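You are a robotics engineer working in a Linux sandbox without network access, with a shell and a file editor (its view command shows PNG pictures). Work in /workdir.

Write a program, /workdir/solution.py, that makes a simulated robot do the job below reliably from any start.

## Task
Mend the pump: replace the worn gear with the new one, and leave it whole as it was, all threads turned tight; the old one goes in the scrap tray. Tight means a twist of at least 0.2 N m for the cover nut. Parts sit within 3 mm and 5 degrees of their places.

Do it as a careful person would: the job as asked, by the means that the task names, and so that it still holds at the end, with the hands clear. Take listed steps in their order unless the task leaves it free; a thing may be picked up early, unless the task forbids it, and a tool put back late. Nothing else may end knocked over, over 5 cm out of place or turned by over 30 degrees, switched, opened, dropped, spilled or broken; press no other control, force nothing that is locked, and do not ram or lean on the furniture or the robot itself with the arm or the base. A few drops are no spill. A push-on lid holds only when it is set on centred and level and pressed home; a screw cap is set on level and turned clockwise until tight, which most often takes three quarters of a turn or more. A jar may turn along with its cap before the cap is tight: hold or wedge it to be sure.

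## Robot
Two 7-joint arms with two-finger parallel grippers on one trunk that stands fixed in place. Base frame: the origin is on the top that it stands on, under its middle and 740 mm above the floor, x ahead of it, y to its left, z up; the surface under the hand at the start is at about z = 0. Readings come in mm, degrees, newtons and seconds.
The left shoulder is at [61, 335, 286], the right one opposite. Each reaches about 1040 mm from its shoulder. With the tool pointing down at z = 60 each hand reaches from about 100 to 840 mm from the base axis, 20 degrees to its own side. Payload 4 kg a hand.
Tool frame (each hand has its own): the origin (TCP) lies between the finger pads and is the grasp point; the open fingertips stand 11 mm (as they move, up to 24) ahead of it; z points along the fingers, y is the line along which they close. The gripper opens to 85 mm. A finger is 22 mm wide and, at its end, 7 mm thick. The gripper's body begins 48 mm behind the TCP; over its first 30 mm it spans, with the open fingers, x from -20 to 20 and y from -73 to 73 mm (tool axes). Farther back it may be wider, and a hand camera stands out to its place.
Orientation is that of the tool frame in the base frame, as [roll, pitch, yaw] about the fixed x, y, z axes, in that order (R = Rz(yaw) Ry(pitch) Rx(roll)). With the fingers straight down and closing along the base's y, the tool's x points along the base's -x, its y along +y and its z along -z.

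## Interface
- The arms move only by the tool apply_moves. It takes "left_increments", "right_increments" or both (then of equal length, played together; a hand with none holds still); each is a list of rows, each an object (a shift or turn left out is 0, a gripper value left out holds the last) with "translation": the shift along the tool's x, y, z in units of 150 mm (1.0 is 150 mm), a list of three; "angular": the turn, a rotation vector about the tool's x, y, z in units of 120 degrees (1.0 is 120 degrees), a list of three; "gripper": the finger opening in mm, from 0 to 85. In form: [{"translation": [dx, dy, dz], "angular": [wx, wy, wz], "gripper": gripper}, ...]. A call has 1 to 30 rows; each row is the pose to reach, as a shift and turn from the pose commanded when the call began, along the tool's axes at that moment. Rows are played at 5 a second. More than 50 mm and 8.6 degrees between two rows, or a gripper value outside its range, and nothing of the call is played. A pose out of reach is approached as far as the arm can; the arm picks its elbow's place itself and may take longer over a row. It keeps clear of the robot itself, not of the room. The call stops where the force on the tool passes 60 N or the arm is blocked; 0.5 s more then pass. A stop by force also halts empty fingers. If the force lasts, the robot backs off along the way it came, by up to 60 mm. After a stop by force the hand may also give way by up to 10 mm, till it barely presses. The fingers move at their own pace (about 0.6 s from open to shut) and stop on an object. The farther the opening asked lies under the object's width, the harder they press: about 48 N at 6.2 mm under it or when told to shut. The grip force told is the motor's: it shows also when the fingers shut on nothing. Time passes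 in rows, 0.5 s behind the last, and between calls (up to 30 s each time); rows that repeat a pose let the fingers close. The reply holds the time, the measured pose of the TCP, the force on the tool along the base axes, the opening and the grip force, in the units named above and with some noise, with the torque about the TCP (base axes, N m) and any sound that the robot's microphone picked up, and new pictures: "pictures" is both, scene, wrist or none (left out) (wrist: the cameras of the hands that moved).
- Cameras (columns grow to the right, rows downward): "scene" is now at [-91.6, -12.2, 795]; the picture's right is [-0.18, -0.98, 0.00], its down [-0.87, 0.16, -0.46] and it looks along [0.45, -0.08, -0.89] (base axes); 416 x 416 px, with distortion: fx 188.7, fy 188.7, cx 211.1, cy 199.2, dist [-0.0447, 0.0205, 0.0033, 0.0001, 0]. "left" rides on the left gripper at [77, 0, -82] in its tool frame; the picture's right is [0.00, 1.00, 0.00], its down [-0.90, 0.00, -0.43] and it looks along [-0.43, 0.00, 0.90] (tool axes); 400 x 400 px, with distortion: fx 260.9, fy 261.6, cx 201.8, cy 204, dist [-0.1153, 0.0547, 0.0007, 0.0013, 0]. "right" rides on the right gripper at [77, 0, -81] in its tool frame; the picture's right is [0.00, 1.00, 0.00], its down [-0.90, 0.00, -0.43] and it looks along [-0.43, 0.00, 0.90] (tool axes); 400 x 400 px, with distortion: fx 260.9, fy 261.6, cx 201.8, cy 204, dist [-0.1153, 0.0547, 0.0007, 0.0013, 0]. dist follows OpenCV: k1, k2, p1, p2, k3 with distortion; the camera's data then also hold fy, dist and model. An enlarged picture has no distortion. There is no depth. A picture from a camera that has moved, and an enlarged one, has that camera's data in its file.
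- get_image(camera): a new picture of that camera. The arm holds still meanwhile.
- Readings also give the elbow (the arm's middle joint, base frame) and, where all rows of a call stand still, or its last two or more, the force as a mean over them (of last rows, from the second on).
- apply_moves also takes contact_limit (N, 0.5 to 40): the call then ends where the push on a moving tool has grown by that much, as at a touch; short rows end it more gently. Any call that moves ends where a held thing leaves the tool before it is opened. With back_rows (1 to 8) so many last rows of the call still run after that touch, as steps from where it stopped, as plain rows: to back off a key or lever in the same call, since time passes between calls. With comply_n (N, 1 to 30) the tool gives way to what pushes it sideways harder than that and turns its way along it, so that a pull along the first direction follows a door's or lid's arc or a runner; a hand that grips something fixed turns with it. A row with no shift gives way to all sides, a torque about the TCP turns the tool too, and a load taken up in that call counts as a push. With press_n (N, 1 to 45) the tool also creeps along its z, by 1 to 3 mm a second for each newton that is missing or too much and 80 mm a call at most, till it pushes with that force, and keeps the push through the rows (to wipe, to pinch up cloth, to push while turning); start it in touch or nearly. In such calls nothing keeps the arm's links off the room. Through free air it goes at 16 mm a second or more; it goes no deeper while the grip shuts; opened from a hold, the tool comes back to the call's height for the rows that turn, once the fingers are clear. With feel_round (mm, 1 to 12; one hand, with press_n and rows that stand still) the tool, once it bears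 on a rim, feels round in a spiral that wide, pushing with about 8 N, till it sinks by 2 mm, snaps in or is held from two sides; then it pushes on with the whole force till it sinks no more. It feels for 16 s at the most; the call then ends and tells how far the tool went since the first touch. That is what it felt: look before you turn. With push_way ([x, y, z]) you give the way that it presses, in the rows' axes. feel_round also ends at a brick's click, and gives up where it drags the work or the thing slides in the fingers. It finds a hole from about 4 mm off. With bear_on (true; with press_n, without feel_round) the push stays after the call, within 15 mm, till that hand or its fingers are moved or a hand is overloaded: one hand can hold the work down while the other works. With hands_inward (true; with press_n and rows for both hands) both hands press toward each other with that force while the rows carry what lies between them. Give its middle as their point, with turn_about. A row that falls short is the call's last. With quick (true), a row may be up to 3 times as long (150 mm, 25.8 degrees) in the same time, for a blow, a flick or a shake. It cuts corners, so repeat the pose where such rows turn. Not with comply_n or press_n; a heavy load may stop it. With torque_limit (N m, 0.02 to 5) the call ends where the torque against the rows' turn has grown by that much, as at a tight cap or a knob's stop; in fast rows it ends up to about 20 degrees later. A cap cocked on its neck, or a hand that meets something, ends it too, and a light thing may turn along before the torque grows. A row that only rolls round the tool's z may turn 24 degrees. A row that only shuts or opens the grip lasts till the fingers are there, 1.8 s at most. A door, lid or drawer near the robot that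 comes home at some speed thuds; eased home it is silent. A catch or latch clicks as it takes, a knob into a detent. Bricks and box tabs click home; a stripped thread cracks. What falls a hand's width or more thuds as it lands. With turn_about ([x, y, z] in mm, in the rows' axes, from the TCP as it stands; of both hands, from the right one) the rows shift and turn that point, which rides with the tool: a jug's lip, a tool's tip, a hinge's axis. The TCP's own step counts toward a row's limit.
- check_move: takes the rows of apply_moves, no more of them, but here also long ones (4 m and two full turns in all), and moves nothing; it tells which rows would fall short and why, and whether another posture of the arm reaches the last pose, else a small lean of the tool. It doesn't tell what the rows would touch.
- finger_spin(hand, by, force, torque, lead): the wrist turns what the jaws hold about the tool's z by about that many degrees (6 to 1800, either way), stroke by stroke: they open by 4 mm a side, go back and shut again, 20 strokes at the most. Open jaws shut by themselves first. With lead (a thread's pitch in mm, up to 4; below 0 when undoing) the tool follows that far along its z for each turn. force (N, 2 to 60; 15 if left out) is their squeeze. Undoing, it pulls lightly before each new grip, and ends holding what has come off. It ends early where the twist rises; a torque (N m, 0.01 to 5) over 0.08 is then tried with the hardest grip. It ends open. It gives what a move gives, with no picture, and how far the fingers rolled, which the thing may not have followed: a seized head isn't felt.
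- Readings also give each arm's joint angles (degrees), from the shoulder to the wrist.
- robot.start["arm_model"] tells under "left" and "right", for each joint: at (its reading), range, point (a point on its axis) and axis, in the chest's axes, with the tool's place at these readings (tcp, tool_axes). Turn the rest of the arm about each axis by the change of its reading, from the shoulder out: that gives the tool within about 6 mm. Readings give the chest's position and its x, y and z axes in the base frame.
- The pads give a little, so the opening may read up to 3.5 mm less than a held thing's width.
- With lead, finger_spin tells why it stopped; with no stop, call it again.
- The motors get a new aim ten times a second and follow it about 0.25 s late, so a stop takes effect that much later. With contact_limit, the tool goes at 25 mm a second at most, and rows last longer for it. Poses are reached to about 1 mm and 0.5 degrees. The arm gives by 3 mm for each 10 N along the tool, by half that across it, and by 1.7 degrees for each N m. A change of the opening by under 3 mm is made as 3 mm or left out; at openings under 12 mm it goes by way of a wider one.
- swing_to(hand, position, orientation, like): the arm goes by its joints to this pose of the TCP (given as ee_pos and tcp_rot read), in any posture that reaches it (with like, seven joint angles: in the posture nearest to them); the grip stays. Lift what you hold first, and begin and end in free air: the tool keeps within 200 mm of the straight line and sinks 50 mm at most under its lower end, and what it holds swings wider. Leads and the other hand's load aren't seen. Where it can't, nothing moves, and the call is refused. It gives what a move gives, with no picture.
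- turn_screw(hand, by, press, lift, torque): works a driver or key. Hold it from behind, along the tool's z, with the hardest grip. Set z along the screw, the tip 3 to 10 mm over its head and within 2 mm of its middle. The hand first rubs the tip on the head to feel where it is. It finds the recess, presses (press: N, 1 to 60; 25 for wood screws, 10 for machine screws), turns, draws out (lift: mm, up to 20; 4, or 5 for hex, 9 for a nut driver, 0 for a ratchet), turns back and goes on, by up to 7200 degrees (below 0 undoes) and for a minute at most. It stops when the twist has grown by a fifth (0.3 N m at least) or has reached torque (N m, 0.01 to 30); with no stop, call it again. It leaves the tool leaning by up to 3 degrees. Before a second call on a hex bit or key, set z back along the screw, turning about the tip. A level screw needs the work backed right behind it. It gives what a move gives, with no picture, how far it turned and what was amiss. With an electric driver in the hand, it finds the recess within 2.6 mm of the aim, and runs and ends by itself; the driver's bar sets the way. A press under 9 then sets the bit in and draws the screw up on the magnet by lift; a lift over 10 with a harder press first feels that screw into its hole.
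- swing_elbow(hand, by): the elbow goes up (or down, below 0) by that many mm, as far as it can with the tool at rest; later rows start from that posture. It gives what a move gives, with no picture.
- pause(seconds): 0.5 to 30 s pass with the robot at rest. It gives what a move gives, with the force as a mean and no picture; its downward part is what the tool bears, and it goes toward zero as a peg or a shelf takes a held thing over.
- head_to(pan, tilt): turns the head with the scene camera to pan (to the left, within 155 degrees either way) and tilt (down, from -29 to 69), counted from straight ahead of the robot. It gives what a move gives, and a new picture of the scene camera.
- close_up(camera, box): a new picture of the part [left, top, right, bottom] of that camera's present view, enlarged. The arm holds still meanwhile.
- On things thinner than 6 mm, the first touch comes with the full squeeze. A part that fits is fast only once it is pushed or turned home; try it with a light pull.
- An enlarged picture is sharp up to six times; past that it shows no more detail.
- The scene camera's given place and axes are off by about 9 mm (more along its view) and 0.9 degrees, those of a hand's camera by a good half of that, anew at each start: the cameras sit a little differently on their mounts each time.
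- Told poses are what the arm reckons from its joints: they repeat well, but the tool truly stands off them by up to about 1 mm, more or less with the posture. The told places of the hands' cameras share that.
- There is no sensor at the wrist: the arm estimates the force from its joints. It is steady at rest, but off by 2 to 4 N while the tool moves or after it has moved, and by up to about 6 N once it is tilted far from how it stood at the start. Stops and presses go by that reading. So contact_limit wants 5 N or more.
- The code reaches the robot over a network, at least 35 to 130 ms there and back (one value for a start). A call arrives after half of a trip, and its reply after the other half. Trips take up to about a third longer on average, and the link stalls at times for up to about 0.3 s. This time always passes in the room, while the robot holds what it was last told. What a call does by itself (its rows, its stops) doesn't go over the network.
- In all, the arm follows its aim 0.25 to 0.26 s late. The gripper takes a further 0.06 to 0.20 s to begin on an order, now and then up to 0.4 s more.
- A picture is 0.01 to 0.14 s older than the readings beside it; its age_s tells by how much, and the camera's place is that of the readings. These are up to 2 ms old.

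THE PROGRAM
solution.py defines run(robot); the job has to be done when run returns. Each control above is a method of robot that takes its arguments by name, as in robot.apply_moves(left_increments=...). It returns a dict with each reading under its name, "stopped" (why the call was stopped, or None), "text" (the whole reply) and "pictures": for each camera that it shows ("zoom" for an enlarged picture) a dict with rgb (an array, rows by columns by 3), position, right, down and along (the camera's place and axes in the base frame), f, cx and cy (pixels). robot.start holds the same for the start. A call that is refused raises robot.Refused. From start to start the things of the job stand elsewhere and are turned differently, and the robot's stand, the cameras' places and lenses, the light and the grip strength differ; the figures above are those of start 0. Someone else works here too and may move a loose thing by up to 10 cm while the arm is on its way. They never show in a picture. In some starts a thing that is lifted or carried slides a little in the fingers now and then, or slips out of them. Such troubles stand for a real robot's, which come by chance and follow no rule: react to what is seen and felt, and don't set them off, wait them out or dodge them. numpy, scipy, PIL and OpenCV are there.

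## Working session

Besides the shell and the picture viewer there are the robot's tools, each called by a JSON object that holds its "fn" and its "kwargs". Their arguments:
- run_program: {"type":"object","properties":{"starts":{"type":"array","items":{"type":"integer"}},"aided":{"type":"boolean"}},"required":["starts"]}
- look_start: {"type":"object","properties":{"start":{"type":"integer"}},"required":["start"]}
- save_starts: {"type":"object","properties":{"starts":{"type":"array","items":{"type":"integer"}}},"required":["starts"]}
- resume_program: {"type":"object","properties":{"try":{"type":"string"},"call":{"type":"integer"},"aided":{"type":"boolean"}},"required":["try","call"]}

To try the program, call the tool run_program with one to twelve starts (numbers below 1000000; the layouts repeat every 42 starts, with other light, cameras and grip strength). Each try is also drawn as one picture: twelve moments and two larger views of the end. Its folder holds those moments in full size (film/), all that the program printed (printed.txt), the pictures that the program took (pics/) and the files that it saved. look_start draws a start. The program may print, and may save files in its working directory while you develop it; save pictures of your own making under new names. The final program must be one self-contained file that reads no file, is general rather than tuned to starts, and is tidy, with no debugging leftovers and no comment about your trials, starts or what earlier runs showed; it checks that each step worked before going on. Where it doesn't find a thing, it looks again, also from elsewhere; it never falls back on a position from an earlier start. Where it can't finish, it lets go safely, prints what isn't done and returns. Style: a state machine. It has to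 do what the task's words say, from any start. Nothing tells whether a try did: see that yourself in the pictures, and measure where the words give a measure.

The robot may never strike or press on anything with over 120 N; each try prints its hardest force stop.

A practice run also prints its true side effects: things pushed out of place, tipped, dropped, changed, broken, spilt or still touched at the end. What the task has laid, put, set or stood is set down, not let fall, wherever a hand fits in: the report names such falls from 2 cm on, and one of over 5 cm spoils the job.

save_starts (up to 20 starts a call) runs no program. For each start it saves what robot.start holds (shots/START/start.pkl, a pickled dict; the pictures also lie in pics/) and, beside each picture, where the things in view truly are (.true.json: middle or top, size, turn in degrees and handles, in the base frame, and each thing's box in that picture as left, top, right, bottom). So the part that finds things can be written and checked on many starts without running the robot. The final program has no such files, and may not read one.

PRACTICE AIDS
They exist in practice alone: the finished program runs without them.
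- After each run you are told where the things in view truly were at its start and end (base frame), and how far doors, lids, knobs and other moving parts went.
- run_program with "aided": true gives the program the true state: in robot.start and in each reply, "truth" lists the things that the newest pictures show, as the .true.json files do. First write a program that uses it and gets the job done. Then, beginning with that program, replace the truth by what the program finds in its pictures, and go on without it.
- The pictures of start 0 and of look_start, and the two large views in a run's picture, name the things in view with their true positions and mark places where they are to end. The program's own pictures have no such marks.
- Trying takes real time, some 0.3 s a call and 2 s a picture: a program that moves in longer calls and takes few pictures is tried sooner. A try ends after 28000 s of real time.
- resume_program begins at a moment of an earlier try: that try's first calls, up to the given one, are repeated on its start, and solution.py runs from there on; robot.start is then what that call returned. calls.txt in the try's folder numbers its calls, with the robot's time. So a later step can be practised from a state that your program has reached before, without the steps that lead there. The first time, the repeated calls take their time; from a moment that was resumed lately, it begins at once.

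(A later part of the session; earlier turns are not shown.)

View /tmp/a.png

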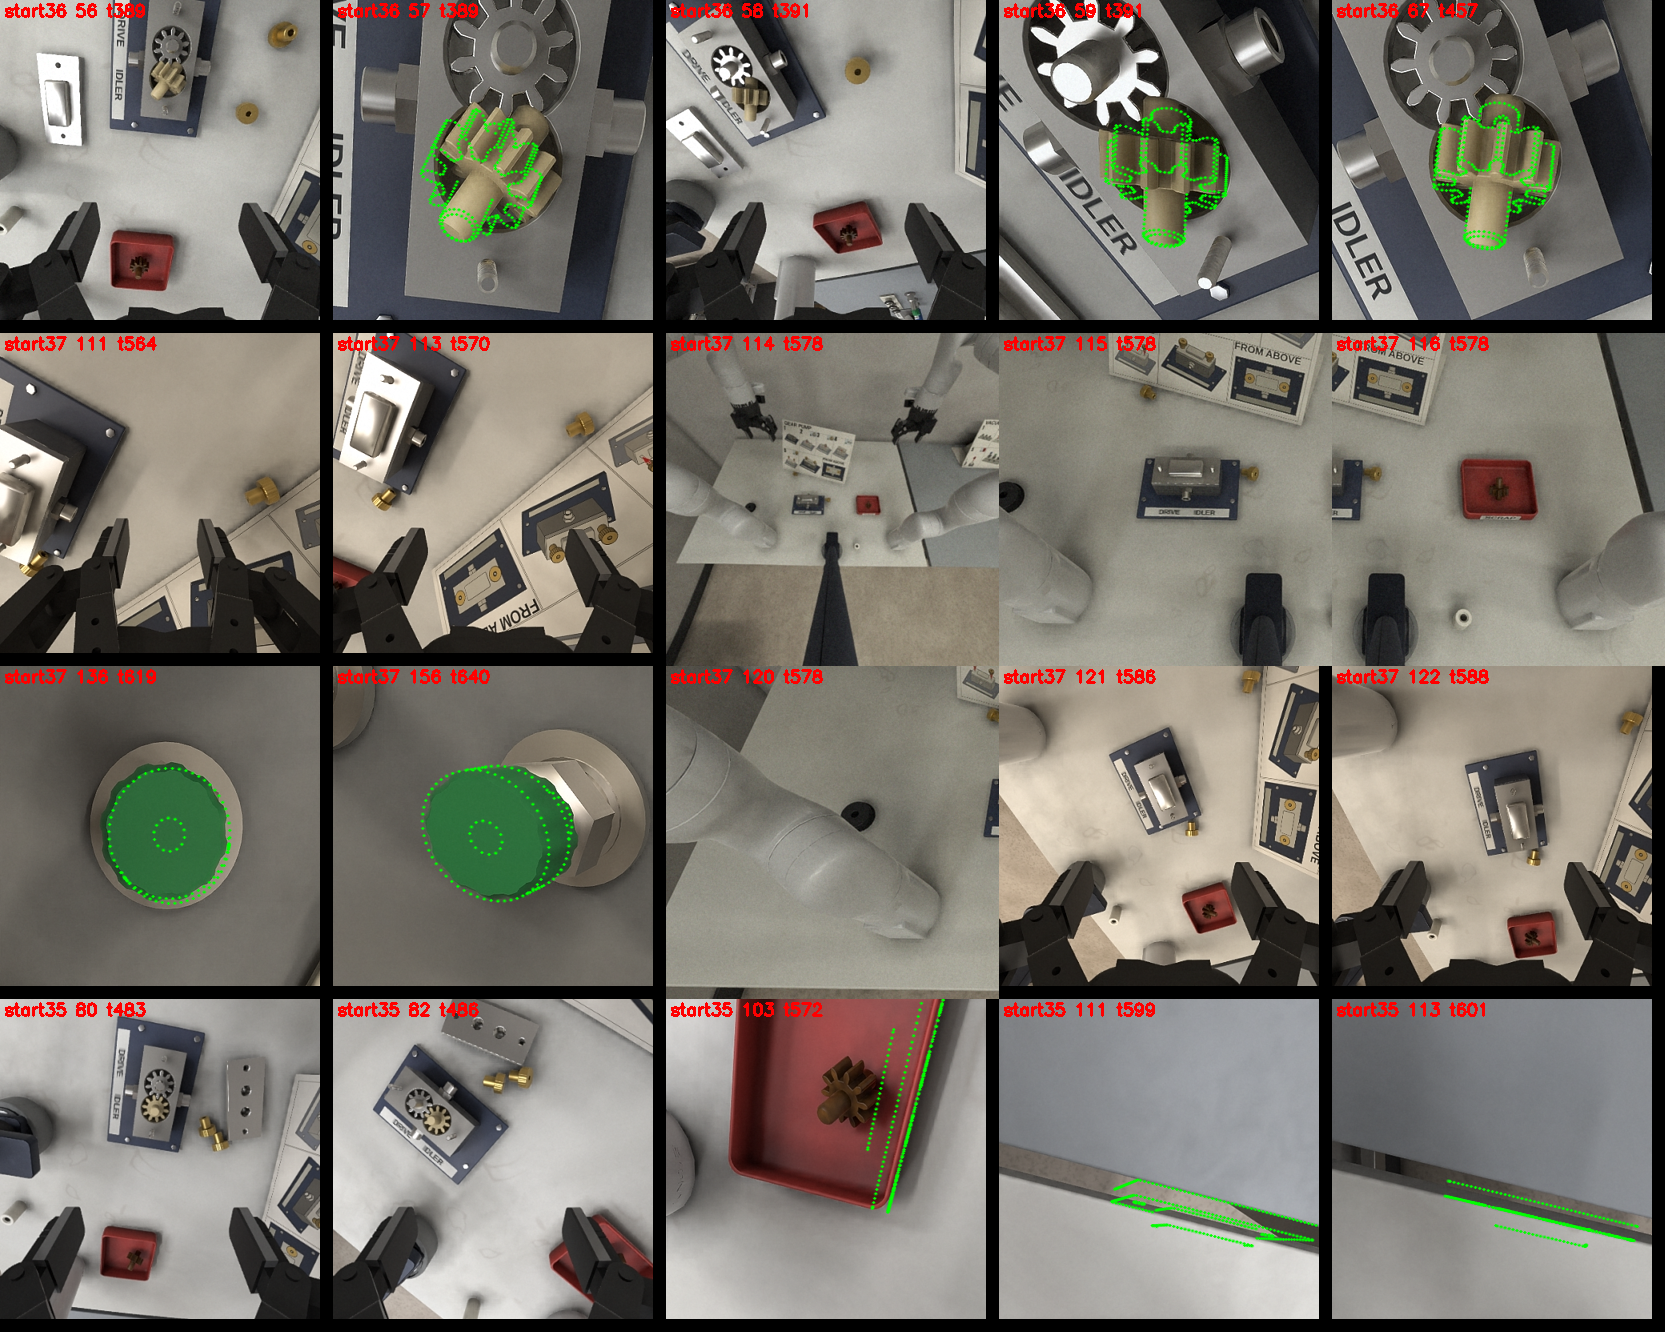

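```bash
cd /workdir; wc -l src/*.py dev/*.py; cat dev/build.sh; cat src/a_geom.py src/b_shapes.py src/c_view.py
```

```text
   214 src/a_geom.py
   131 src/b_shapes.py
   196 src/c_view.py
   220 src/d_find.py
   268 src/e_arm.py
   150 src/f_parts.py
   585 src/g_cell.py
   339 src/h_job.py
    62 dev/base.py
    32 dev/drops.py
    36 dev/fake.py
    79 dev/hook.py
    50 dev/kin.py
    81 dev/lib.py
    12 dev/listing.py
    23 dev/m1.py
    32 dev/m2.py
    61 dev/m3.py
    18 dev/mont.py
    73 dev/mot.py
     9 dev/show.py
     6 dev/sub.py
    11 dev/t1.py
    32 dev/t10.py
    21 dev/t11.py
    18 dev/t12.py
    24 dev/t13.py
    25 dev/t14.py
     9 dev/t15.py
    10 dev/t16.py
    22 dev/t17.py
    19 dev/t18.py
    13 dev/t19.py
    12 dev/t2.py
    13 dev/t3.py
    13 dev/t4.py
    19 dev/t5.py
    12 dev/t6.py
    10 dev/t7.py
    17 dev/t8.py
    12 dev/t9.py
    17 dev/v.py
    23 dev/x_nut.py
  3029 total
#!/bin/bash
# build.sh final | dev [stop state]
cd /workdir; cat src/*.py > solution.py
if [ "$1" = dev ]; then sed "s/^STOP_AT = None/STOP_AT = ${2:+\'$2\'}${2:-None}/; s/'$2'$2/'$2'/" dev/hook.py >> solution.py; fi
python3 -c "import ast;ast.parse(open('solution.py').read())" && wc -l solution.py
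import collections
import contextlib
import enum
import functools
import itertools
from dataclasses import dataclass, replace
from typing import Callable, Optional

import cv2
import numpy as np
from scipy.optimize import least_squares
from scipy.spatial.transform import Rotation

# ---------------------------------------------------------------------------
# Geometry. Lengths are in mm, angles in degrees; a pose is a 4 x 4 matrix.
# ---------------------------------------------------------------------------

UP = np.array([0.0, 0.0, 1.0])


def norm(v):
    return float(np.linalg.norm(v))


def wrap(angle, period=360.0):
    return (angle + period / 2) % period - period / 2


def bearing(v):
    return float(np.degrees(np.arctan2(v[1], v[0])))


def angle_between(a, b):
    return float(np.degrees(np.arctan2(norm(np.cross(a, b)), np.dot(a, b))))


def shift(x=0.0, y=0.0, z=0.0):
    pose = np.eye(4)
    pose[:3, 3] = x, y, z
    return pose


def turn(x=0.0, y=0.0, z=0.0):
    """The pose that turns by a rotation vector."""
    pose = np.eye(4)
    pose[:3, :3] = cv2.Rodrigues(np.radians([x, y, z]))[0]
    return pose


def turn_of(pose):
    return Rotation.from_matrix(pose[:3, :3]).as_rotvec(degrees=True)


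def turn_onto(a, b):
    """The least turn that brings direction a onto direction b."""
    axis = np.cross(a, b)
    if norm(axis) < 1e-9:
        axis = np.array([1.0, 0.0, 0.0])
    return turn(*(axis / norm(axis) * angle_between(a, b)))


def inverse(pose):
    return np.linalg.inv(pose)


def place(pose, points):
    return np.asarray(points, float) @ pose[:3, :3].T + pose[:3, 3]


def spot(pose):
    return pose[:3, 3].copy()


def yaw_of(pose):
    return bearing(pose[:3, 0])


def tilt_of(pose):
    return angle_between(pose[:3, 2], UP)


def flat_pose(x, y, yaw, z=0.0):
    return shift(x, y, z) @ turn(z=yaw)


def circle(radius, x=0.0, y=0.0, corners=24):
    angles = np.arange(corners) * 2 * np.pi / corners
    return np.c_[x + radius * np.cos(angles), y + radius * np.sin(angles)]


def rectangle(x0, x1, y0, y1):
    return np.array([[x0, y0], [x1, y0], [x1, y1], [x0, y1]], float)


def at_height(points, z):
    return np.c_[points, np.full(len(points), float(z))]


class Solid:
    """A convex prism, kept as its corners and as the planes that bound it."""

    def __init__(self, corners, normals, offsets):
        self.corners, self.normals, self.offsets = corners, normals, offsets
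        self.low, self.high = corners.min(0), corners.max(0)

    @classmethod
    def prism(cls, outline, z0, z1):
        sides = np.roll(outline, -1, 0) - outline
        normals = np.c_[sides[:, 1], -sides[:, 0]] / np.linalg.norm(sides, axis=1)[:, None]
        return cls(np.r_[at_height(outline, z0), at_height(outline, z1)],
                   np.r_[at_height(normals, 0), [UP, -UP]],
                   np.r_[(normals * outline).sum(1), z1, -z0])

    @classmethod
    def bar(cls, outline, x0, x1):
        """A prism along x, from its outline in y and z."""
        return cls.prism(np.array(outline, float), x0, x1).moved(turn(z=90) @ turn(x=90))

    def moved(self, pose):
        normals = self.normals @ pose[:3, :3].T
        return Solid(place(pose, self.corners), normals, self.offsets + normals @ pose[:3, 3])

    def clears(self, other, margin):
        """Whether a face of either solid keeps the other one off by the margin."""
        return ((self.low - other.high).max() > margin or (other.low - self.high).max() > margin
                or (other.corners @ self.normals.T - self.offsets).min(0).max() > margin
                or (self.corners @ other.normals.T - other.offsets).min(0).max() > margin)

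    def holds(self, points, margin):
        return (points @ self.normals.T - self.offsets).max(1) < margin

    def hides(self, points, eye, skin=0.15):
        """Which points cannot be seen from the eye."""
        height = points @ self.normals.T - self.offsets + skin
        slope = (eye - points) @ self.normals.T
        slope[np.abs(slope) < 1e-9] = 1e-9
        crossing = -height / slope
        enter = np.where(slope < 0, crossing, 0).max(1).clip(0)
        leave = np.where(slope > 0, crossing, 1).min(1).clip(None, 1)
        return enter < leave


class Shape:
    """A thing's solid parts and the edges by which it is known in a picture."""

    def __init__(self, spacing):
        self.spacing = spacing
        self.solids, self.barrels = [], []
        self.points, self.tangents = np.zeros((0, 3)), np.zeros((0, 3))

    def edge(self, a, b):
        a, b = np.asarray(a, float), np.asarray(b, float)
        count = max(1, round(norm(b - a) / self.spacing))
        steps = (np.arange(count)[:, None] + 0.5) / count
        self.points = np.r_[self.points, a + (b - a) * steps]
        self.tangents = np.r_[self.tangents, np.tile((b - a) / norm(b - a), (count, 1))]

    def outline(self, corners, z):
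        for a, b in zip(corners, np.roll(corners, -1, 0)):
            self.edge([*a, z], [*b, z])

    def ring(self, radius, z, x=0.0, y=0.0):
        count = max(10, round(2 * np.pi * radius / self.spacing))
        unit = circle(1.0, corners=count)
        self.points = np.r_[self.points, at_height(unit * radius + [x, y], z)]
        self.tangents = np.r_[self.tangents, at_height(unit[:, ::-1] * [-1, 1], 0)]

    def block(self, corners, z0, z1, edges=()):
        self.solids.append(Solid.prism(corners, z0, z1))
        for z in edges:
            self.outline(corners, z)

    def cylinder(self, radius, z0, z1, x=0.0, y=0.0, edges=()):
        self.solids.append(Solid.prism(circle(radius, x, y), z0, z1))
        if edges:
            self.barrels.append((np.array([x, y]), radius, z0, z1))
        for z in edges:
            self.ring(radius, z, x, y)

    def add(self, other, pose):
        """Adds another shape that stands upright at a pose."""
        self.solids += other.solids_at(pose)
        self.points = np.r_[self.points, place(pose, other.points)]
        self.tangents = np.r_[self.tangents, other.tangents @ pose[:3, :3].T]
        self.barrels += [(place(pose, [*middle, 0])[:2], radius, z0 + pose[2, 3], z1 + pose[2, 3])
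                         for middle, radius, z0, z1 in other.barrels]
        return self

    def solids_at(self, pose):
        return [solid.moved(pose) for solid in self.solids]

    def corners_at(self, pose):
        return place(pose, np.concatenate([solid.corners for solid in self.solids]))

    def seen_edges(self, pose, eye, others=()):
        """Edge points and their tangents, in the shape's frame, that an eye can see."""
        own_eye = place(inverse(pose), eye)
        points, tangents = [self.points], [self.tangents]
        for middle, radius, z0, z1 in self.barrels:
            way = own_eye[:2] - middle
            if norm(way) > 1.5 * radius:
                spread = np.degrees(np.arccos(radius / norm(way)))
                for angle in np.radians(bearing(way) + np.array([spread, -spread])):
                    side = middle + radius * np.array([np.cos(angle), np.sin(angle)])
                    for z in np.arange(z0 + 1, z1 - 0.5, self.spacing):
                        points.append([[*side, z]])
                        tangents.append([UP])
        points, tangents = np.concatenate(points), np.concatenate(tangents)
        seen = np.ones(len(points), bool)
        for solid in self.solids:
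            seen &= ~solid.hides(points, own_eye)
        for solid in others:
            seen &= ~solid.hides(place(pose, points), eye, skin=-0.7)
        return points[seen], tangents[seen]


# ---------------------------------------------------------------------------
# Shapes. Each stands on z = 0; the pump's x runs through its studs.
# ---------------------------------------------------------------------------

PLATE = rectangle(-89.5, 89.5, -69.7, 49.6)
PLATE_TOP, HOUSING_TOP, STUD_TOP = 8.0, 50.9, 76.0
STUDS, POCKETS = (-46.0, 46.0), (-15.25, 15.25)
GEAR_SEAT, NUT_SEAT, THREAD_START = 25.5, 60.0, 66.0
TOOTH_ANGLE, THREAD_PITCH = 36.0, 1.0
TRAY_FLOOR, TRAY_RIM, TRAY_INSIDE = 4.0, 30.0, (60.0, 50.0)


def pump_shape():
    shape = Shape(4.0)
    shape.block(PLATE, 0, PLATE_TOP, edges=[0, PLATE_TOP])
    shape.outline(rectangle(-75.4, 75.4, -67.4, -51), PLATE_TOP)
    shape.block(rectangle(-58, 58, -26, 26), PLATE_TOP, HOUSING_TOP - 1, edges=[PLATE_TOP, HOUSING_TOP])
    shape.block(rectangle(-11, 11, -48, 48), 18, 42)
    for x in STUDS:
        shape.cylinder(3, HOUSING_TOP, STUD_TOP, x)
    for x in POCKETS:
        shape.edge([x - 3, 19.3, HOUSING_TOP], [x + 3, 19.3, HOUSING_TOP])
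        shape.edge([x - 3, -19.3, HOUSING_TOP], [x + 3, -19.3, HOUSING_TOP])
    return shape


def gear_shape():
    """The gear has a stub below and a long shaft above; one tooth points along x."""
    shape = Shape(1.5)
    shape.cylinder(6, 0, 12, edges=[1])
    shape.cylinder(11.3, 12, 25.4)
    shape.cylinder(6, 25.4, 42, edges=[42])
    shape.ring(5, 43)
    tooth = np.array([[11, -1.6], [15.1, -2.1], [17.9, -0.7], [17.9, 0.7], [15.1, 2.1], [11, 1.6]])
    teeth = [tooth @ turn(z=angle)[:2, :2].T for angle in np.arange(0, 360, TOOTH_ANGLE)]
    for corners in teeth:
        shape.block(corners, 12, 25.4)
        for corner in corners[2:4]:
            shape.edge([*corner, 12], [*corner, 25.4])
    for z in (12, 25.4):
        shape.outline(np.concatenate(teeth), z)
    return shape


def toothless_gear_shape():
    shape = Shape(1.5)
    shape.cylinder(6, 0, 43)
    shape.cylinder(17, 12, 25.4)
    return shape


def nut_shape():
    shape = Shape(1.5)
    shape.cylinder(7.3, 0, 16.5, edges=[0])
    shape.cylinder(13.3, 16.5, 27, edges=[16.5, 27])
    for z in (0, 27):
        shape.ring(3.4, z)
    return shape


def cover_shape():
    shape = Shape(2.5)
    shape.block(rectangle(-58, 58, -26, 26), 0, 9.1, edges=[0, 9.1])
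    shape.block(rectangle(-29, 29, -14, 14), 9.1, 20, edges=[9.1, 20])
    shape.block(rectangle(-25, 25, -10, 10), 20, 22)
    for stud, pocket in zip(STUDS, POCKETS):
        shape.ring(3.4, 9.1, stud)
        shape.ring(4.7, 0, stud)
        shape.ring(7.5, 0, pocket)
    return shape


def tray_shape():
    shape = Shape(4.0)
    x, y = TRAY_INSIDE
    shape.block(rectangle(-x - 1.5, x + 1.5, -y - 2.5, y + 2.5), 0, TRAY_FLOOR)
    for quarter, (out, along) in enumerate([(x, y), (y, x)] * 2):
        wall = Shape(shape.spacing)
        wall.block(rectangle(out, out + 4.6, -along - 4.6, along + 4.6), TRAY_FLOOR, TRAY_RIM)
        wall.edge([out + 4.6, 3 - along, TRAY_RIM], [out + 4.6, along - 3, TRAY_RIM])
        wall.edge([out + 2, 6 - along, 0], [out + 2, along - 6, 0])
        shape.add(wall, turn(z=90 * quarter))
    return shape


def on_leaflet(across, up):
    """A point of the leaflet's leaning face, by its shares of the width and the height."""
    return np.array([420.0 * (across - 0.5), -96.0 + 151.0 * up, 258.0 * up])


def leaflet_shape():
    shape = Shape(16.0)
    shape.solids.append(Solid.bar([[-96, 0], [96, 0], [57, 262]], -210, 210))
    for up in (0.0, 0.46, 0.9, 1.0):
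        shape.edge(on_leaflet(0, up), on_leaflet(1, up))
    for across in (0, 1):
        shape.edge(on_leaflet(across, 0), on_leaflet(across, 1))
    for across in (0.26, 0.5, 0.74):
        shape.edge(on_leaflet(across, 0.46), on_leaflet(across, 0.9))
    return shape


PUMP, GEAR, TOOTHLESS_GEAR, NUT = pump_shape(), gear_shape(), toothless_gear_shape(), nut_shape()
COVER, TRAY, LEAFLET = cover_shape(), tray_shape(), leaflet_shape()
CLOSED_PUMP = (pump_shape().add(COVER, shift(z=HOUSING_TOP))
               .add(NUT, shift(STUDS[0], 0, NUT_SEAT)).add(NUT, shift(STUDS[1], 0, NUT_SEAT)))

WRIST_BEHIND_TOOL, FINGER_SOLIDS = 309.5, 6


def fingertips(gap):
    """How far ahead of the TCP the fingertips stand."""
    return 22.5 - 11.5 * (gap / 85.0) ** 2


@functools.lru_cache(maxsize=None)
def hand_shape(gap):
    """The hand in the tool's frame, from the fingertips back to the wrist."""
    shape = Shape(1.0)
    inner, tip = gap / 2, fingertips(gap)
    pad = Solid.bar([[inner, tip - 38], [inner + 8, tip - 38], [inner + 8, tip], [inner, tip]], -11, 11)
    back = Solid.bar([[inner + 6, tip - 40], [inner + 22, tip - 40], [inner + 13, tip - 12],
                      [inner + 6, tip - 5]], -9, 9)
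    links = Solid.bar([[8, -62], [62, -75], [inner + 26, tip - 46], [inner + 4, tip - 38]], -18, 18)
    shape.solids = [solid.moved(turn(z=angle)) for solid in (pad, back, links) for angle in (0, 180)]
    shape.block(rectangle(-20, 20, -45, 45), -80, -48)
    shape.cylinder(48, -WRIST_BEHIND_TOOL - 50, -80)
    shape.block(rectangle(30, 92, -45, 45), -180, -84)
    return shape


# ---------------------------------------------------------------------------
# Pictures
# ---------------------------------------------------------------------------

def told_pose(picture):
    """The camera's pose as the robot tells it: x right, y down, z along the view."""
    pose = shift(*picture["position"])
    axes = np.stack([picture["right"], picture["down"], picture["along"]], 1)
    pose[:3, :3] = Rotation.from_matrix(axes).as_matrix()
    return pose


class Lens:
    def __init__(self, picture):
        self.focal = np.array([picture["f"], picture.get("fy", picture["f"])], float)
        self.centre = np.array([picture["cx"], picture["cy"]], float)
        self.dist = np.array(picture.get("dist", np.zeros(5)), float)
        self.size = np.array(picture["rgb"].shape[1::-1])

    def project(self, points):
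        """Pixels of points given in the camera's frame."""
        depth = np.maximum(points[..., 2], 1.0)
        x, y = points[..., 0] / depth, points[..., 1] / depth
        if self.dist.any():
            k1, k2, p1, p2, k3 = self.dist
            r2 = np.minimum(x * x + y * y, 4.0)
            gain = 1 + r2 * (k1 + r2 * (k2 + r2 * k3))
            x, y = (x * gain + 2 * p1 * x * y + p2 * (r2 + 2 * x * x),
                    y * gain + 2 * p2 * x * y + p1 * (r2 + 2 * y * y))
        return np.stack([x, y], -1) * self.focal + self.centre

    def ray(self, pixels):
        ways = np.ones((*pixels.shape[:-1], 3))
        ways[..., :2] = (pixels - self.centre) / self.focal
        for _ in range(8):
            ways[..., :2] += (pixels - self.project(ways * 100)) / self.focal
        return ways / np.linalg.norm(ways, axis=-1, keepdims=True)

    def shows(self, pixels, margin=2):
        return ((pixels >= margin) & (pixels <= self.size - 1 - margin)).all(-1)


def sample(image, pixels):
    """The image's values at these pixels; 0 outside."""
    flat = np.asarray(pixels, np.float32).reshape(-1, 2)
    count, width = len(flat), 1024
    grid = np.r_[flat, np.zeros((-count % width or width, 2), np.float32)].reshape(-1, width, 2)
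    values = cv2.remap(image, grid, None, cv2.INTER_LINEAR, borderMode=cv2.BORDER_CONSTANT)
    values = values.reshape(grid.size // 2, *image.shape[2:])[:count]
    return values.reshape(pixels.shape[:-1] + image.shape[2:])


def ramp(values, low, high):
    return np.clip((values - low) / (high - low), 0, 1).astype(np.float32)


def log_colours(rgb, blur):
    """Brightness, green over blue, and red over green; the last two do not change in a shadow."""
    logs = np.log(cv2.GaussianBlur(rgb.astype(np.float32), (0, 0), blur) + 8)
    red, green, blue = np.moveaxis(logs, 2, 0)
    return np.dstack([(red + green + blue) / 3, green - blue, red - green])


def table_colour_in(rgb):
    """The commonest light colour of a picture of the table."""
    colours = log_colours(rgb[::2, ::2], 1.0).reshape(-1, 3)
    return np.median(colours[colours[:, 0] >= np.median(colours[:, 0])], 0)


class View:
    """A picture with its camera's pose, which may be off by the doubt. Colours count from the table's."""

    def __init__(self, picture, told, correction, doubt, table_colour, hand=()):
        self.rgb, self.lens, self.doubt = picture["rgb"], Lens(picture), doubt
        self.told, self.table_colour, self.hand = told, table_colour, list(hand)
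        self.correct(correction)
        self.smooth = cv2.GaussianBlur(self.rgb.astype(np.float32), (0, 0), 0.8)
        self.level = cv2.GaussianBlur(self.smooth.mean(2), (0, 0), 6) + 30
        self.light, self.ochre, self.red = cv2.split(log_colours(self.rgb, 1.0) - np.float32(table_colour))

    def correct(self, correction):
        self.pose = self.told @ correction
        self.into_camera = inverse(self.pose)
        self.eye = spot(self.pose)

    def project(self, points):
        return self.lens.project(place(self.into_camera, points))

    def ray(self, pixels):
        return self.lens.ray(np.asarray(pixels, float)) @ self.pose[:3, :3].T

    def on_level(self, pixels, z):
        ways = self.ray(pixels)
        return self.eye + ways * (z - self.eye[2]) / np.minimum(ways[..., 2:], -1e-3)

    def pixels_per_mm(self, point):
        return self.lens.focal[0] / max(place(self.into_camera, point)[2], 1.0)

    def silhouette(self, solids):
        mask = np.zeros(self.light.shape, np.uint8)
        for solid in solids:
            pixels = np.clip(self.project(solid.corners), -2000, 2000)
            hull = cv2.convexHull(np.round(pixels * 16).astype(np.int32))
            cv2.fillConvexPoly(mask, hull, 1, shift=4)
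        return mask

    def sees(self, points, solids):
        """Which points are in the picture and not behind the hand or these solids."""
        seen = self.lens.shows(self.project(points), 4)
        for solid in [*self.hand, *solids]:
            seen &= ~solid.hides(points, self.eye, skin=-self.doubt)
        return seen

    def edge_field(self, blur):
        """Each pixel's edge strength, as a vector at twice the angle of the edge's normal."""
        gx, gy = (cv2.Sobel(self.smooth, cv2.CV_32F, *order) / 8 for order in ((1, 0), (0, 1)))
        xx, yy, xy = (gx * gx).mean(2), (gy * gy).mean(2), (gx * gy).mean(2)
        strength = 1 - np.exp(-np.maximum(np.sqrt(xx + yy) / self.level - 0.006, 0) / 0.025)
        strength *= (1 - self.silhouette(self.hand)) / (xx + yy + 1e-6)
        return cv2.GaussianBlur(np.dstack([(xx - yy) * strength, 2 * xy * strength]), (0, 0), blur)

    def crossings(self, points, tangents):
        """For edge points: their pixels, and the direction across each edge."""
        pixels = self.project(points)
        along = self.project(points + 0.5 * tangents) - pixels
        along /= np.linalg.norm(along, axis=-1, keepdims=True) + 1e-9
        return pixels, along[..., ::-1] * [-1, 1]

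    def contrast(self, pixels, across, step=1.0):
        """How much the colour changes across an edge at these pixels."""
        change = sample(self.smooth, pixels + step * across) - sample(self.smooth, pixels - step * across)
        grey = change.mean(-1, keepdims=True)
        size = np.sqrt((grey ** 2).sum(-1) + 1.5 * ((change - grey) ** 2).sum(-1))
        return size / np.maximum(sample(self.level, pixels), 30) * self.lens.shows(pixels)

    def nearest_edges(self, pixels, across, reach):
        """The offset to the likeliest edge across each pixel, and its strength from 0 to 1."""
        offsets = np.arange(-np.ceil(reach) - 1, np.ceil(reach) + 1.1, 0.5)
        line = pixels[:, None] + across[:, None] * offsets[:, None]
        along = across[:, None, ::-1] * [1.0, -1.0]
        profile = sum(self.contrast(line + k * along, across[:, None]) for k in (-1.5, 0, 1.5)) / 3
        middle, before, after = profile[:, 1:-1], profile[:, :-2], profile[:, 2:]
        strength = 1 - np.exp(-np.maximum(middle - 0.015, 0) / 0.08)
        peaks = (middle >= before) & (middle > after)
        merit = peaks * strength * (1 + middle) * np.exp(-0.5 * (offsets[1:-1] / (0.6 * reach)) ** 2)
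        best = (np.arange(len(pixels)), merit.argmax(1))
        bend = before[best] - 2 * middle[best] + after[best]
        fine = 0.25 * (before[best] - after[best]) / np.minimum(bend, -1e-6)
        return offsets[1:-1][best[1]] + fine.clip(-0.5, 0.5), strength[best] * peaks[best]


def fit_edges(shape, views, pose_for, start, spread, reaches, others=()):
    """Adjusts numbers till the shape's edges lie on edges of the pictures.

    pose_for(numbers, view) gives the shape's pose; spread is how far each number may be
    expected to lie from its start; reaches is how far edges are sought, in mm, round by round.
    Returns the numbers and the share of the visible edges that was found.
    """
    start, spread = np.array(start, float), np.array(spread, float)
    numbers, share = start.copy(), 0.0
    for reach in reaches:
        slopes, misses, weights, found = [], [], [], []
        for view in views:
            pose = pose_for(numbers, view)
            points, tangents = shape.seen_edges(pose, view.eye, [*view.hand, *others])
            pixels, across = view.crossings(place(pose, points), tangents @ pose[:3, :3].T)
            inside = view.lens.shows(pixels, 4)
            if inside.sum() < 24:
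                continue
            points, pixels, across = points[inside], pixels[inside], across[inside]
            reach_px = max(2.0, reach * view.pixels_per_mm(place(pose, points).mean(0)))
            miss, strength = view.nearest_edges(pixels, across, reach_px)
            slope = [((view.project(place(pose_for(numbers + 0.01 * step, view), points)) - pixels)
                      * across).sum(1) / 0.01 for step in np.eye(len(numbers))]
            slopes.append(np.stack(slope, 1) / reach_px)
            misses.append(miss / reach_px)
            weights.append(strength)
            found.append(ramp(strength, 0.1, 0.4) * (np.abs(miss) < 0.6 * reach_px))
        if not slopes:
            return numbers, 0.0
        slopes, misses, weights = np.concatenate(slopes), np.concatenate(misses), np.concatenate(weights)
        step = np.zeros(len(numbers))
        for width in (1.0, 0.5, 0.25, 0.25):
            trust = weights / (1 + ((misses - slopes @ step) / width) ** 2) ** 2
            step = np.linalg.solve((slopes.T * trust) @ slopes + np.diag(spread ** -2.0),
                                   (slopes.T * trust) @ misses + (start - numbers) / spread ** 2)
        numbers += step
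        share = float(np.concatenate(found).mean())
    return numbers, share


def nudge(numbers):
    """The pose for three shifts and three turns."""
    return shift(*numbers[:3]) @ turn(*numbers[3:6])
```

```bash
cd /workdir; cat src/d_find.py
```

```text
# ---------------------------------------------------------------------------
# Finding things in pictures
# ---------------------------------------------------------------------------

COARSE_REACHES, FINE_REACHES = (6, 4, 3, 2, 1.3, 0.9, 0.6), (3, 2, 1.3, 0.9, 0.6)
SWAY = (0.6, 0.6, 0.3)                              # how far two views of one thing may disagree
SIGHT_SPREAD = (0.5, 0.5, 0.75, 0.15, 0.15, 0.15)   # how far the pump's pose from one view may be off
MOUNT_SPREAD = (4.0, 4.0, 8.0, 0.3, 0.3, 0.3)       # how far a hand's camera may sit off its told place


def scarlet(view):
    return ramp(view.red, 0.3, 0.48) * (1 - ramp(view.ochre, 0.11, 0.2))


def rust(view):
    return ramp(view.ochre, 0.08, 0.16) * ramp(view.red - 0.42 * view.ochre, 0.03, 0.1)


def brass(view):
    return ramp(view.ochre, 0.08, 0.19) * (1 - ramp(view.red - 0.45 * view.ochre, 0.06, 0.16))


def blobs(view, tint, z, least, most, known=()):
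    """Patches of a tint whose areas in mm2 fit, as (point at height z, mask), largest first."""
    mask = (tint(view) > 0.5).astype(np.uint8)
    pixels = np.argwhere(mask)[:, ::-1]
    mask[pixels[:, 1], pixels[:, 0]] = view.sees(view.on_level(pixels, z), known)
    count, labels, stats, middles = cv2.connectedComponentsWithStats(
        cv2.morphologyEx(mask, cv2.MORPH_CLOSE, np.ones((3, 3), np.uint8)))
    found = []
    for label in range(1, count):
        point = view.on_level(middles[label], z)
        area = stats[label, cv2.CC_STAT_AREA] / view.pixels_per_mm(point) ** 2
        if least < area < most and stats[label, cv2.CC_STAT_AREA] >= 6 and norm(point) < 1100:
            found.append((point, labels == label))
    return sorted(found, key=lambda blob: -blob[1].sum())


def grid(half_x, half_y, step):
    """Points of the level z = 0 round the origin."""
    xs, ys = (np.arange(-(half // step), half // step + 1) * step for half in (half_x, half_y))
    return np.array([[x, y, 0.0] for x in xs for y in ys])


def sweep(shape, view, poses, reach, step, others=(), keep=3):
    """Shifts the shape about each pose; the best placings as (score, pose), best first."""
    field = view.edge_field(max(0.6, 0.45 * step * view.pixels_per_mm(spot(poses[0]))))
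    offsets, scored = grid(reach, reach, step), []
    for pose in poses:
        points, tangents = shape.seen_edges(pose, view.eye, others)
        if len(points) < 12:
            continue
        few = np.linspace(0, len(points) - 1, min(len(points), 90)).astype(int)
        points = place(pose, points[few])
        x, y = view.crossings(points, tangents[few] @ pose[:3, :3].T)[1].T
        found = sample(field, view.project(points + offsets[:, None]))
        scores = (found * np.c_[x * x - y * y, 2 * x * y]).sum(2).mean(1)
        scored += [(scores[k], shift(*offsets[k]) @ pose) for k in np.argsort(-scores)[:2]]
    best = []
    for score, pose in sorted(scored, key=lambda item: -item[0]):
        if len(best) < keep and all(norm(spot(pose) - spot(other)) > 2.5 * step
                                    or norm(turn_of(inverse(pose) @ other)) > 15 for _, other in best):
            best.append((score, pose))
    return best


def fit_pose(shape, views, pose, spread, reaches, others=()):
    """Refines a pose by shifts and turns in its own frame; gives it with the share of edges found."""
    def pose_for(numbers, view):
        sway = numbers[6:] if view is views[0] else -numbers[6:]
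        return shift(*sway) @ pose @ nudge(numbers)

    spread = [*spread, *SWAY] if len(views) > 1 else spread
    numbers, share = fit_edges(shape, views, pose_for, np.zeros(len(spread)), spread, reaches, others)
    return pose @ nudge(numbers), share


def merit_of(fit):
    return fit[1]


def on_table(shift_by, turn_by):
    """The spread for a thing that stands level at a known height."""
    return [shift_by, shift_by, 1e-3, 1e-3, 1e-3, turn_by]


def find_standing(shape, view, near, yaws, reach, step, others=()):
    """The best fit of a thing that stands on the level of a point, within reach of that point."""
    poses = [shift(*near) @ turn(z=yaw) for yaw in yaws]
    fits = [fit_pose(shape, [view], pose, on_table(3 * step, 10), step * np.array([2, 1.5, 1, 0.6, 0.4]), others)
            for _, pose in sweep(shape, view, poses, reach, step, others)]
    return max(fits, key=merit_of, default=(None, 0.0))


def find_afloat(shape, view, pose):
    """The pose at which a standing thing seems to be to a camera whose place is not yet known."""
    along = (view.eye - spot(pose)) / norm(view.eye - spot(pose))
    poses = [shift(*(along * closer)) @ pose @ turn(z=yaw) for closer in range(-30, 31, 10) for yaw in (-4, 0, 4)]
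    fits = [fit_pose(shape, [view], seed, [8, 8, 15, 1.5, 1.5, 3], (6, *COARSE_REACHES))
            for _, seed in sweep(shape, view, poses, 45, 3, keep=4)]
    return max(fits, key=merit_of, default=(None, 0.0))


def find_leaflet(view):
    found = []
    for middle in grid(300, 400, 200) + [500, 0, 0]:
        facing = bearing(middle - view.eye) - 90
        found += sweep(LEAFLET, view, [flat_pose(*middle[:2], facing + yaw) for yaw in range(-80, 81, 5)], 100, 12, keep=1)
    score, pose = max(found, key=lambda item: item[0], default=(0.0, None))
    return fit_pose(LEAFLET, [view], pose, on_table(30, 10), (20, 12, 8))[0] if score > 0.2 else None


def find_pump(view, known):
    """The closed pump, known by its two brass nuts and then by its edges; or None."""
    nuts = [point for point, _ in blobs(view, brass, NUT_SEAT + 20, 250, 1500, known)]
    fits = []
    for a, b in itertools.permutations(nuts, 2):
        if abs(norm(b - a) - (STUDS[1] - STUDS[0])) < 14:
            fits.append(find_standing(CLOSED_PUMP, view, (a + b) / 2 * [1, 1, 0], bearing(b - a) + np.array([-4, 0, 4]), 12, 3))
    pose, share = max(fits, key=merit_of, default=(None, 0.0))
    return pose if share > 0.5 else None


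def coloured(kind, views, pose, others):
    """Whether the thing's colour shows just inside its edges, from 0 to 1."""
    if kind.tint is None:
        return 1.0
    middle, tints = kind.body.corners_at(np.eye(4)).mean(0), []
    for view in views:
        points, _ = kind.shape.seen_edges(pose, view.eye, [*view.hand, *others])
        pixels = view.project(place(pose, middle + 0.88 * (points - middle)))
        tints.append(sample(kind.tint(view), pixels[view.lens.shows(pixels)]))
    tints = np.concatenate(tints)
    return float(ramp(tints.mean(), 0.15, 0.6)) if len(tints) else 0.0


def mounting(views, poses):
    """A camera's error (six numbers) and a standing thing's x, y and yaw, from its poses in several views."""
    def misses(numbers):
        offs = [inverse(flat_pose(*numbers[6:])) @ view.told @ nudge(numbers[:6]) @ view.into_camera @ pose
                for view, pose in zip(views, poses)]
        return np.r_[np.ravel([np.r_[spot(off), turn_of(off)] / SIGHT_SPREAD for off in offs]),
                     numbers[:6] / MOUNT_SPREAD]

    return least_squares(misses, np.r_[np.zeros(6), poses[0][:2, 3], yaw_of(poses[0])]).x


def crossing_of(views, pixels):
    """The point nearest to the rays through these pixels."""
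    sides = [np.eye(3) - np.outer(way, way) for way in map(View.ray, views, pixels)]
    return np.linalg.lstsq(sum(sides), sum(side @ view.eye for side, view in zip(sides, views)), rcond=None)[0]


def middle_of(mask):
    moments = cv2.moments(mask, True)
    return np.array([moments["m10"], moments["m01"]]) / moments["m00"]


def overlap(view, mask, solids):
    """How well the solids' silhouette matches a mask, from 0 to 1."""
    drawn = view.silhouette(solids)
    return np.count_nonzero(drawn & mask) / max(np.count_nonzero(drawn | mask), 1)


def lying_poses(kind, views, masks):
    """Poses of a round thing whose silhouettes match the masks: one for each way to rest, and some more."""
    masks = [cv2.morphologyEx(mask.astype(np.uint8), cv2.MORPH_CLOSE, cv2.getStructuringElement(
        cv2.MORPH_ELLIPSE, (31, 31))) for mask in masks]
    target = crossing_of(views, [middle_of(mask) for mask in masks])
    middle = kind.body.corners_at(np.eye(4)).mean(0)

    def best_for(tilt):
        scored = []
        for yaw in np.linspace(0, 360, 1 + int(29 * np.sin(np.radians(tilt))), endpoint=False):
            pose = shift(*target) @ turn(z=yaw) @ turn(y=tilt) @ shift(*-middle)
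            drawn = [view.silhouette(kind.body.solids_at(pose)) for view in views]
            if all(mask.any() for mask in drawn):
                pose = shift(*(target - crossing_of(views, map(middle_of, drawn)))) @ pose
                solids = kind.body.solids_at(pose)
                scored.append((sum(overlap(*pair, solids) for pair in zip(views, masks)), pose))
        return max(scored, key=lambda item: item[0], default=(0.0, shift(*target)))

    leaning = sorted(map(best_for, range(10, 180, 15)), key=lambda item: -item[0])
    return [pose for _, pose in [*map(best_for, kind.rests), *leaning[:3]]]


def standing_on(level, kind, pose):
    """The pose moved up or down till the thing's lowest corner is on the level."""
    return shift(z=level - kind.body.corners_at(pose)[:, 2].min()) @ pose


def resting_poses(kind, view, point, levels, attitudes, keep):
    """For each level and attitude, the poses near a point that match a view's edges best."""
    found = []
    for level, attitude in itertools.product(levels, attitudes):
        upright = abs(attitude[2, 2]) > 0.999
        pose = standing_on(level, kind, attitude)
        poses = [flat_pose(*point[:2], yaw) @ pose for yaw in (range(0, 180, 4) if upright else range(0, 360, 8))]
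        found += sweep(kind.shape, view, poses, *((45, 3) if upright else (60, 4)), keep=keep)
    return [pose for _, pose in found]


def clutter(view):
    """For each pixel, how far the picture round it is from plain table; plain under 1."""
    grey = cv2.GaussianBlur(view.light, (0, 0), 0.8)
    steps = cv2.morphologyEx(grey, cv2.MORPH_GRADIENT, np.ones((5, 5), np.uint8))
    return np.maximum.reduce([steps / 0.16, (np.abs(view.ochre) + np.abs(view.red)) / 0.2, -view.light / 0.9])


def strangers(views, middle, radius, known):
    """Points of the air round a thing at which all views show something that is not known."""
    points = np.concatenate([grid(110, 110, 5) + [*middle[:2], z] for z in (10, 25, 40)])
    points = points[np.linalg.norm((points - middle)[:, :2], axis=1) > radius + 3]
    for view in views:
        filled = cv2.morphologyEx(clutter(view), cv2.MORPH_CLOSE, np.ones((15, 15), np.uint8))
        pixels = view.project(points)
        points = points[view.sees(view.on_level(pixels, 0), known) & (sample(filled, pixels) > 1)]
    return points
```

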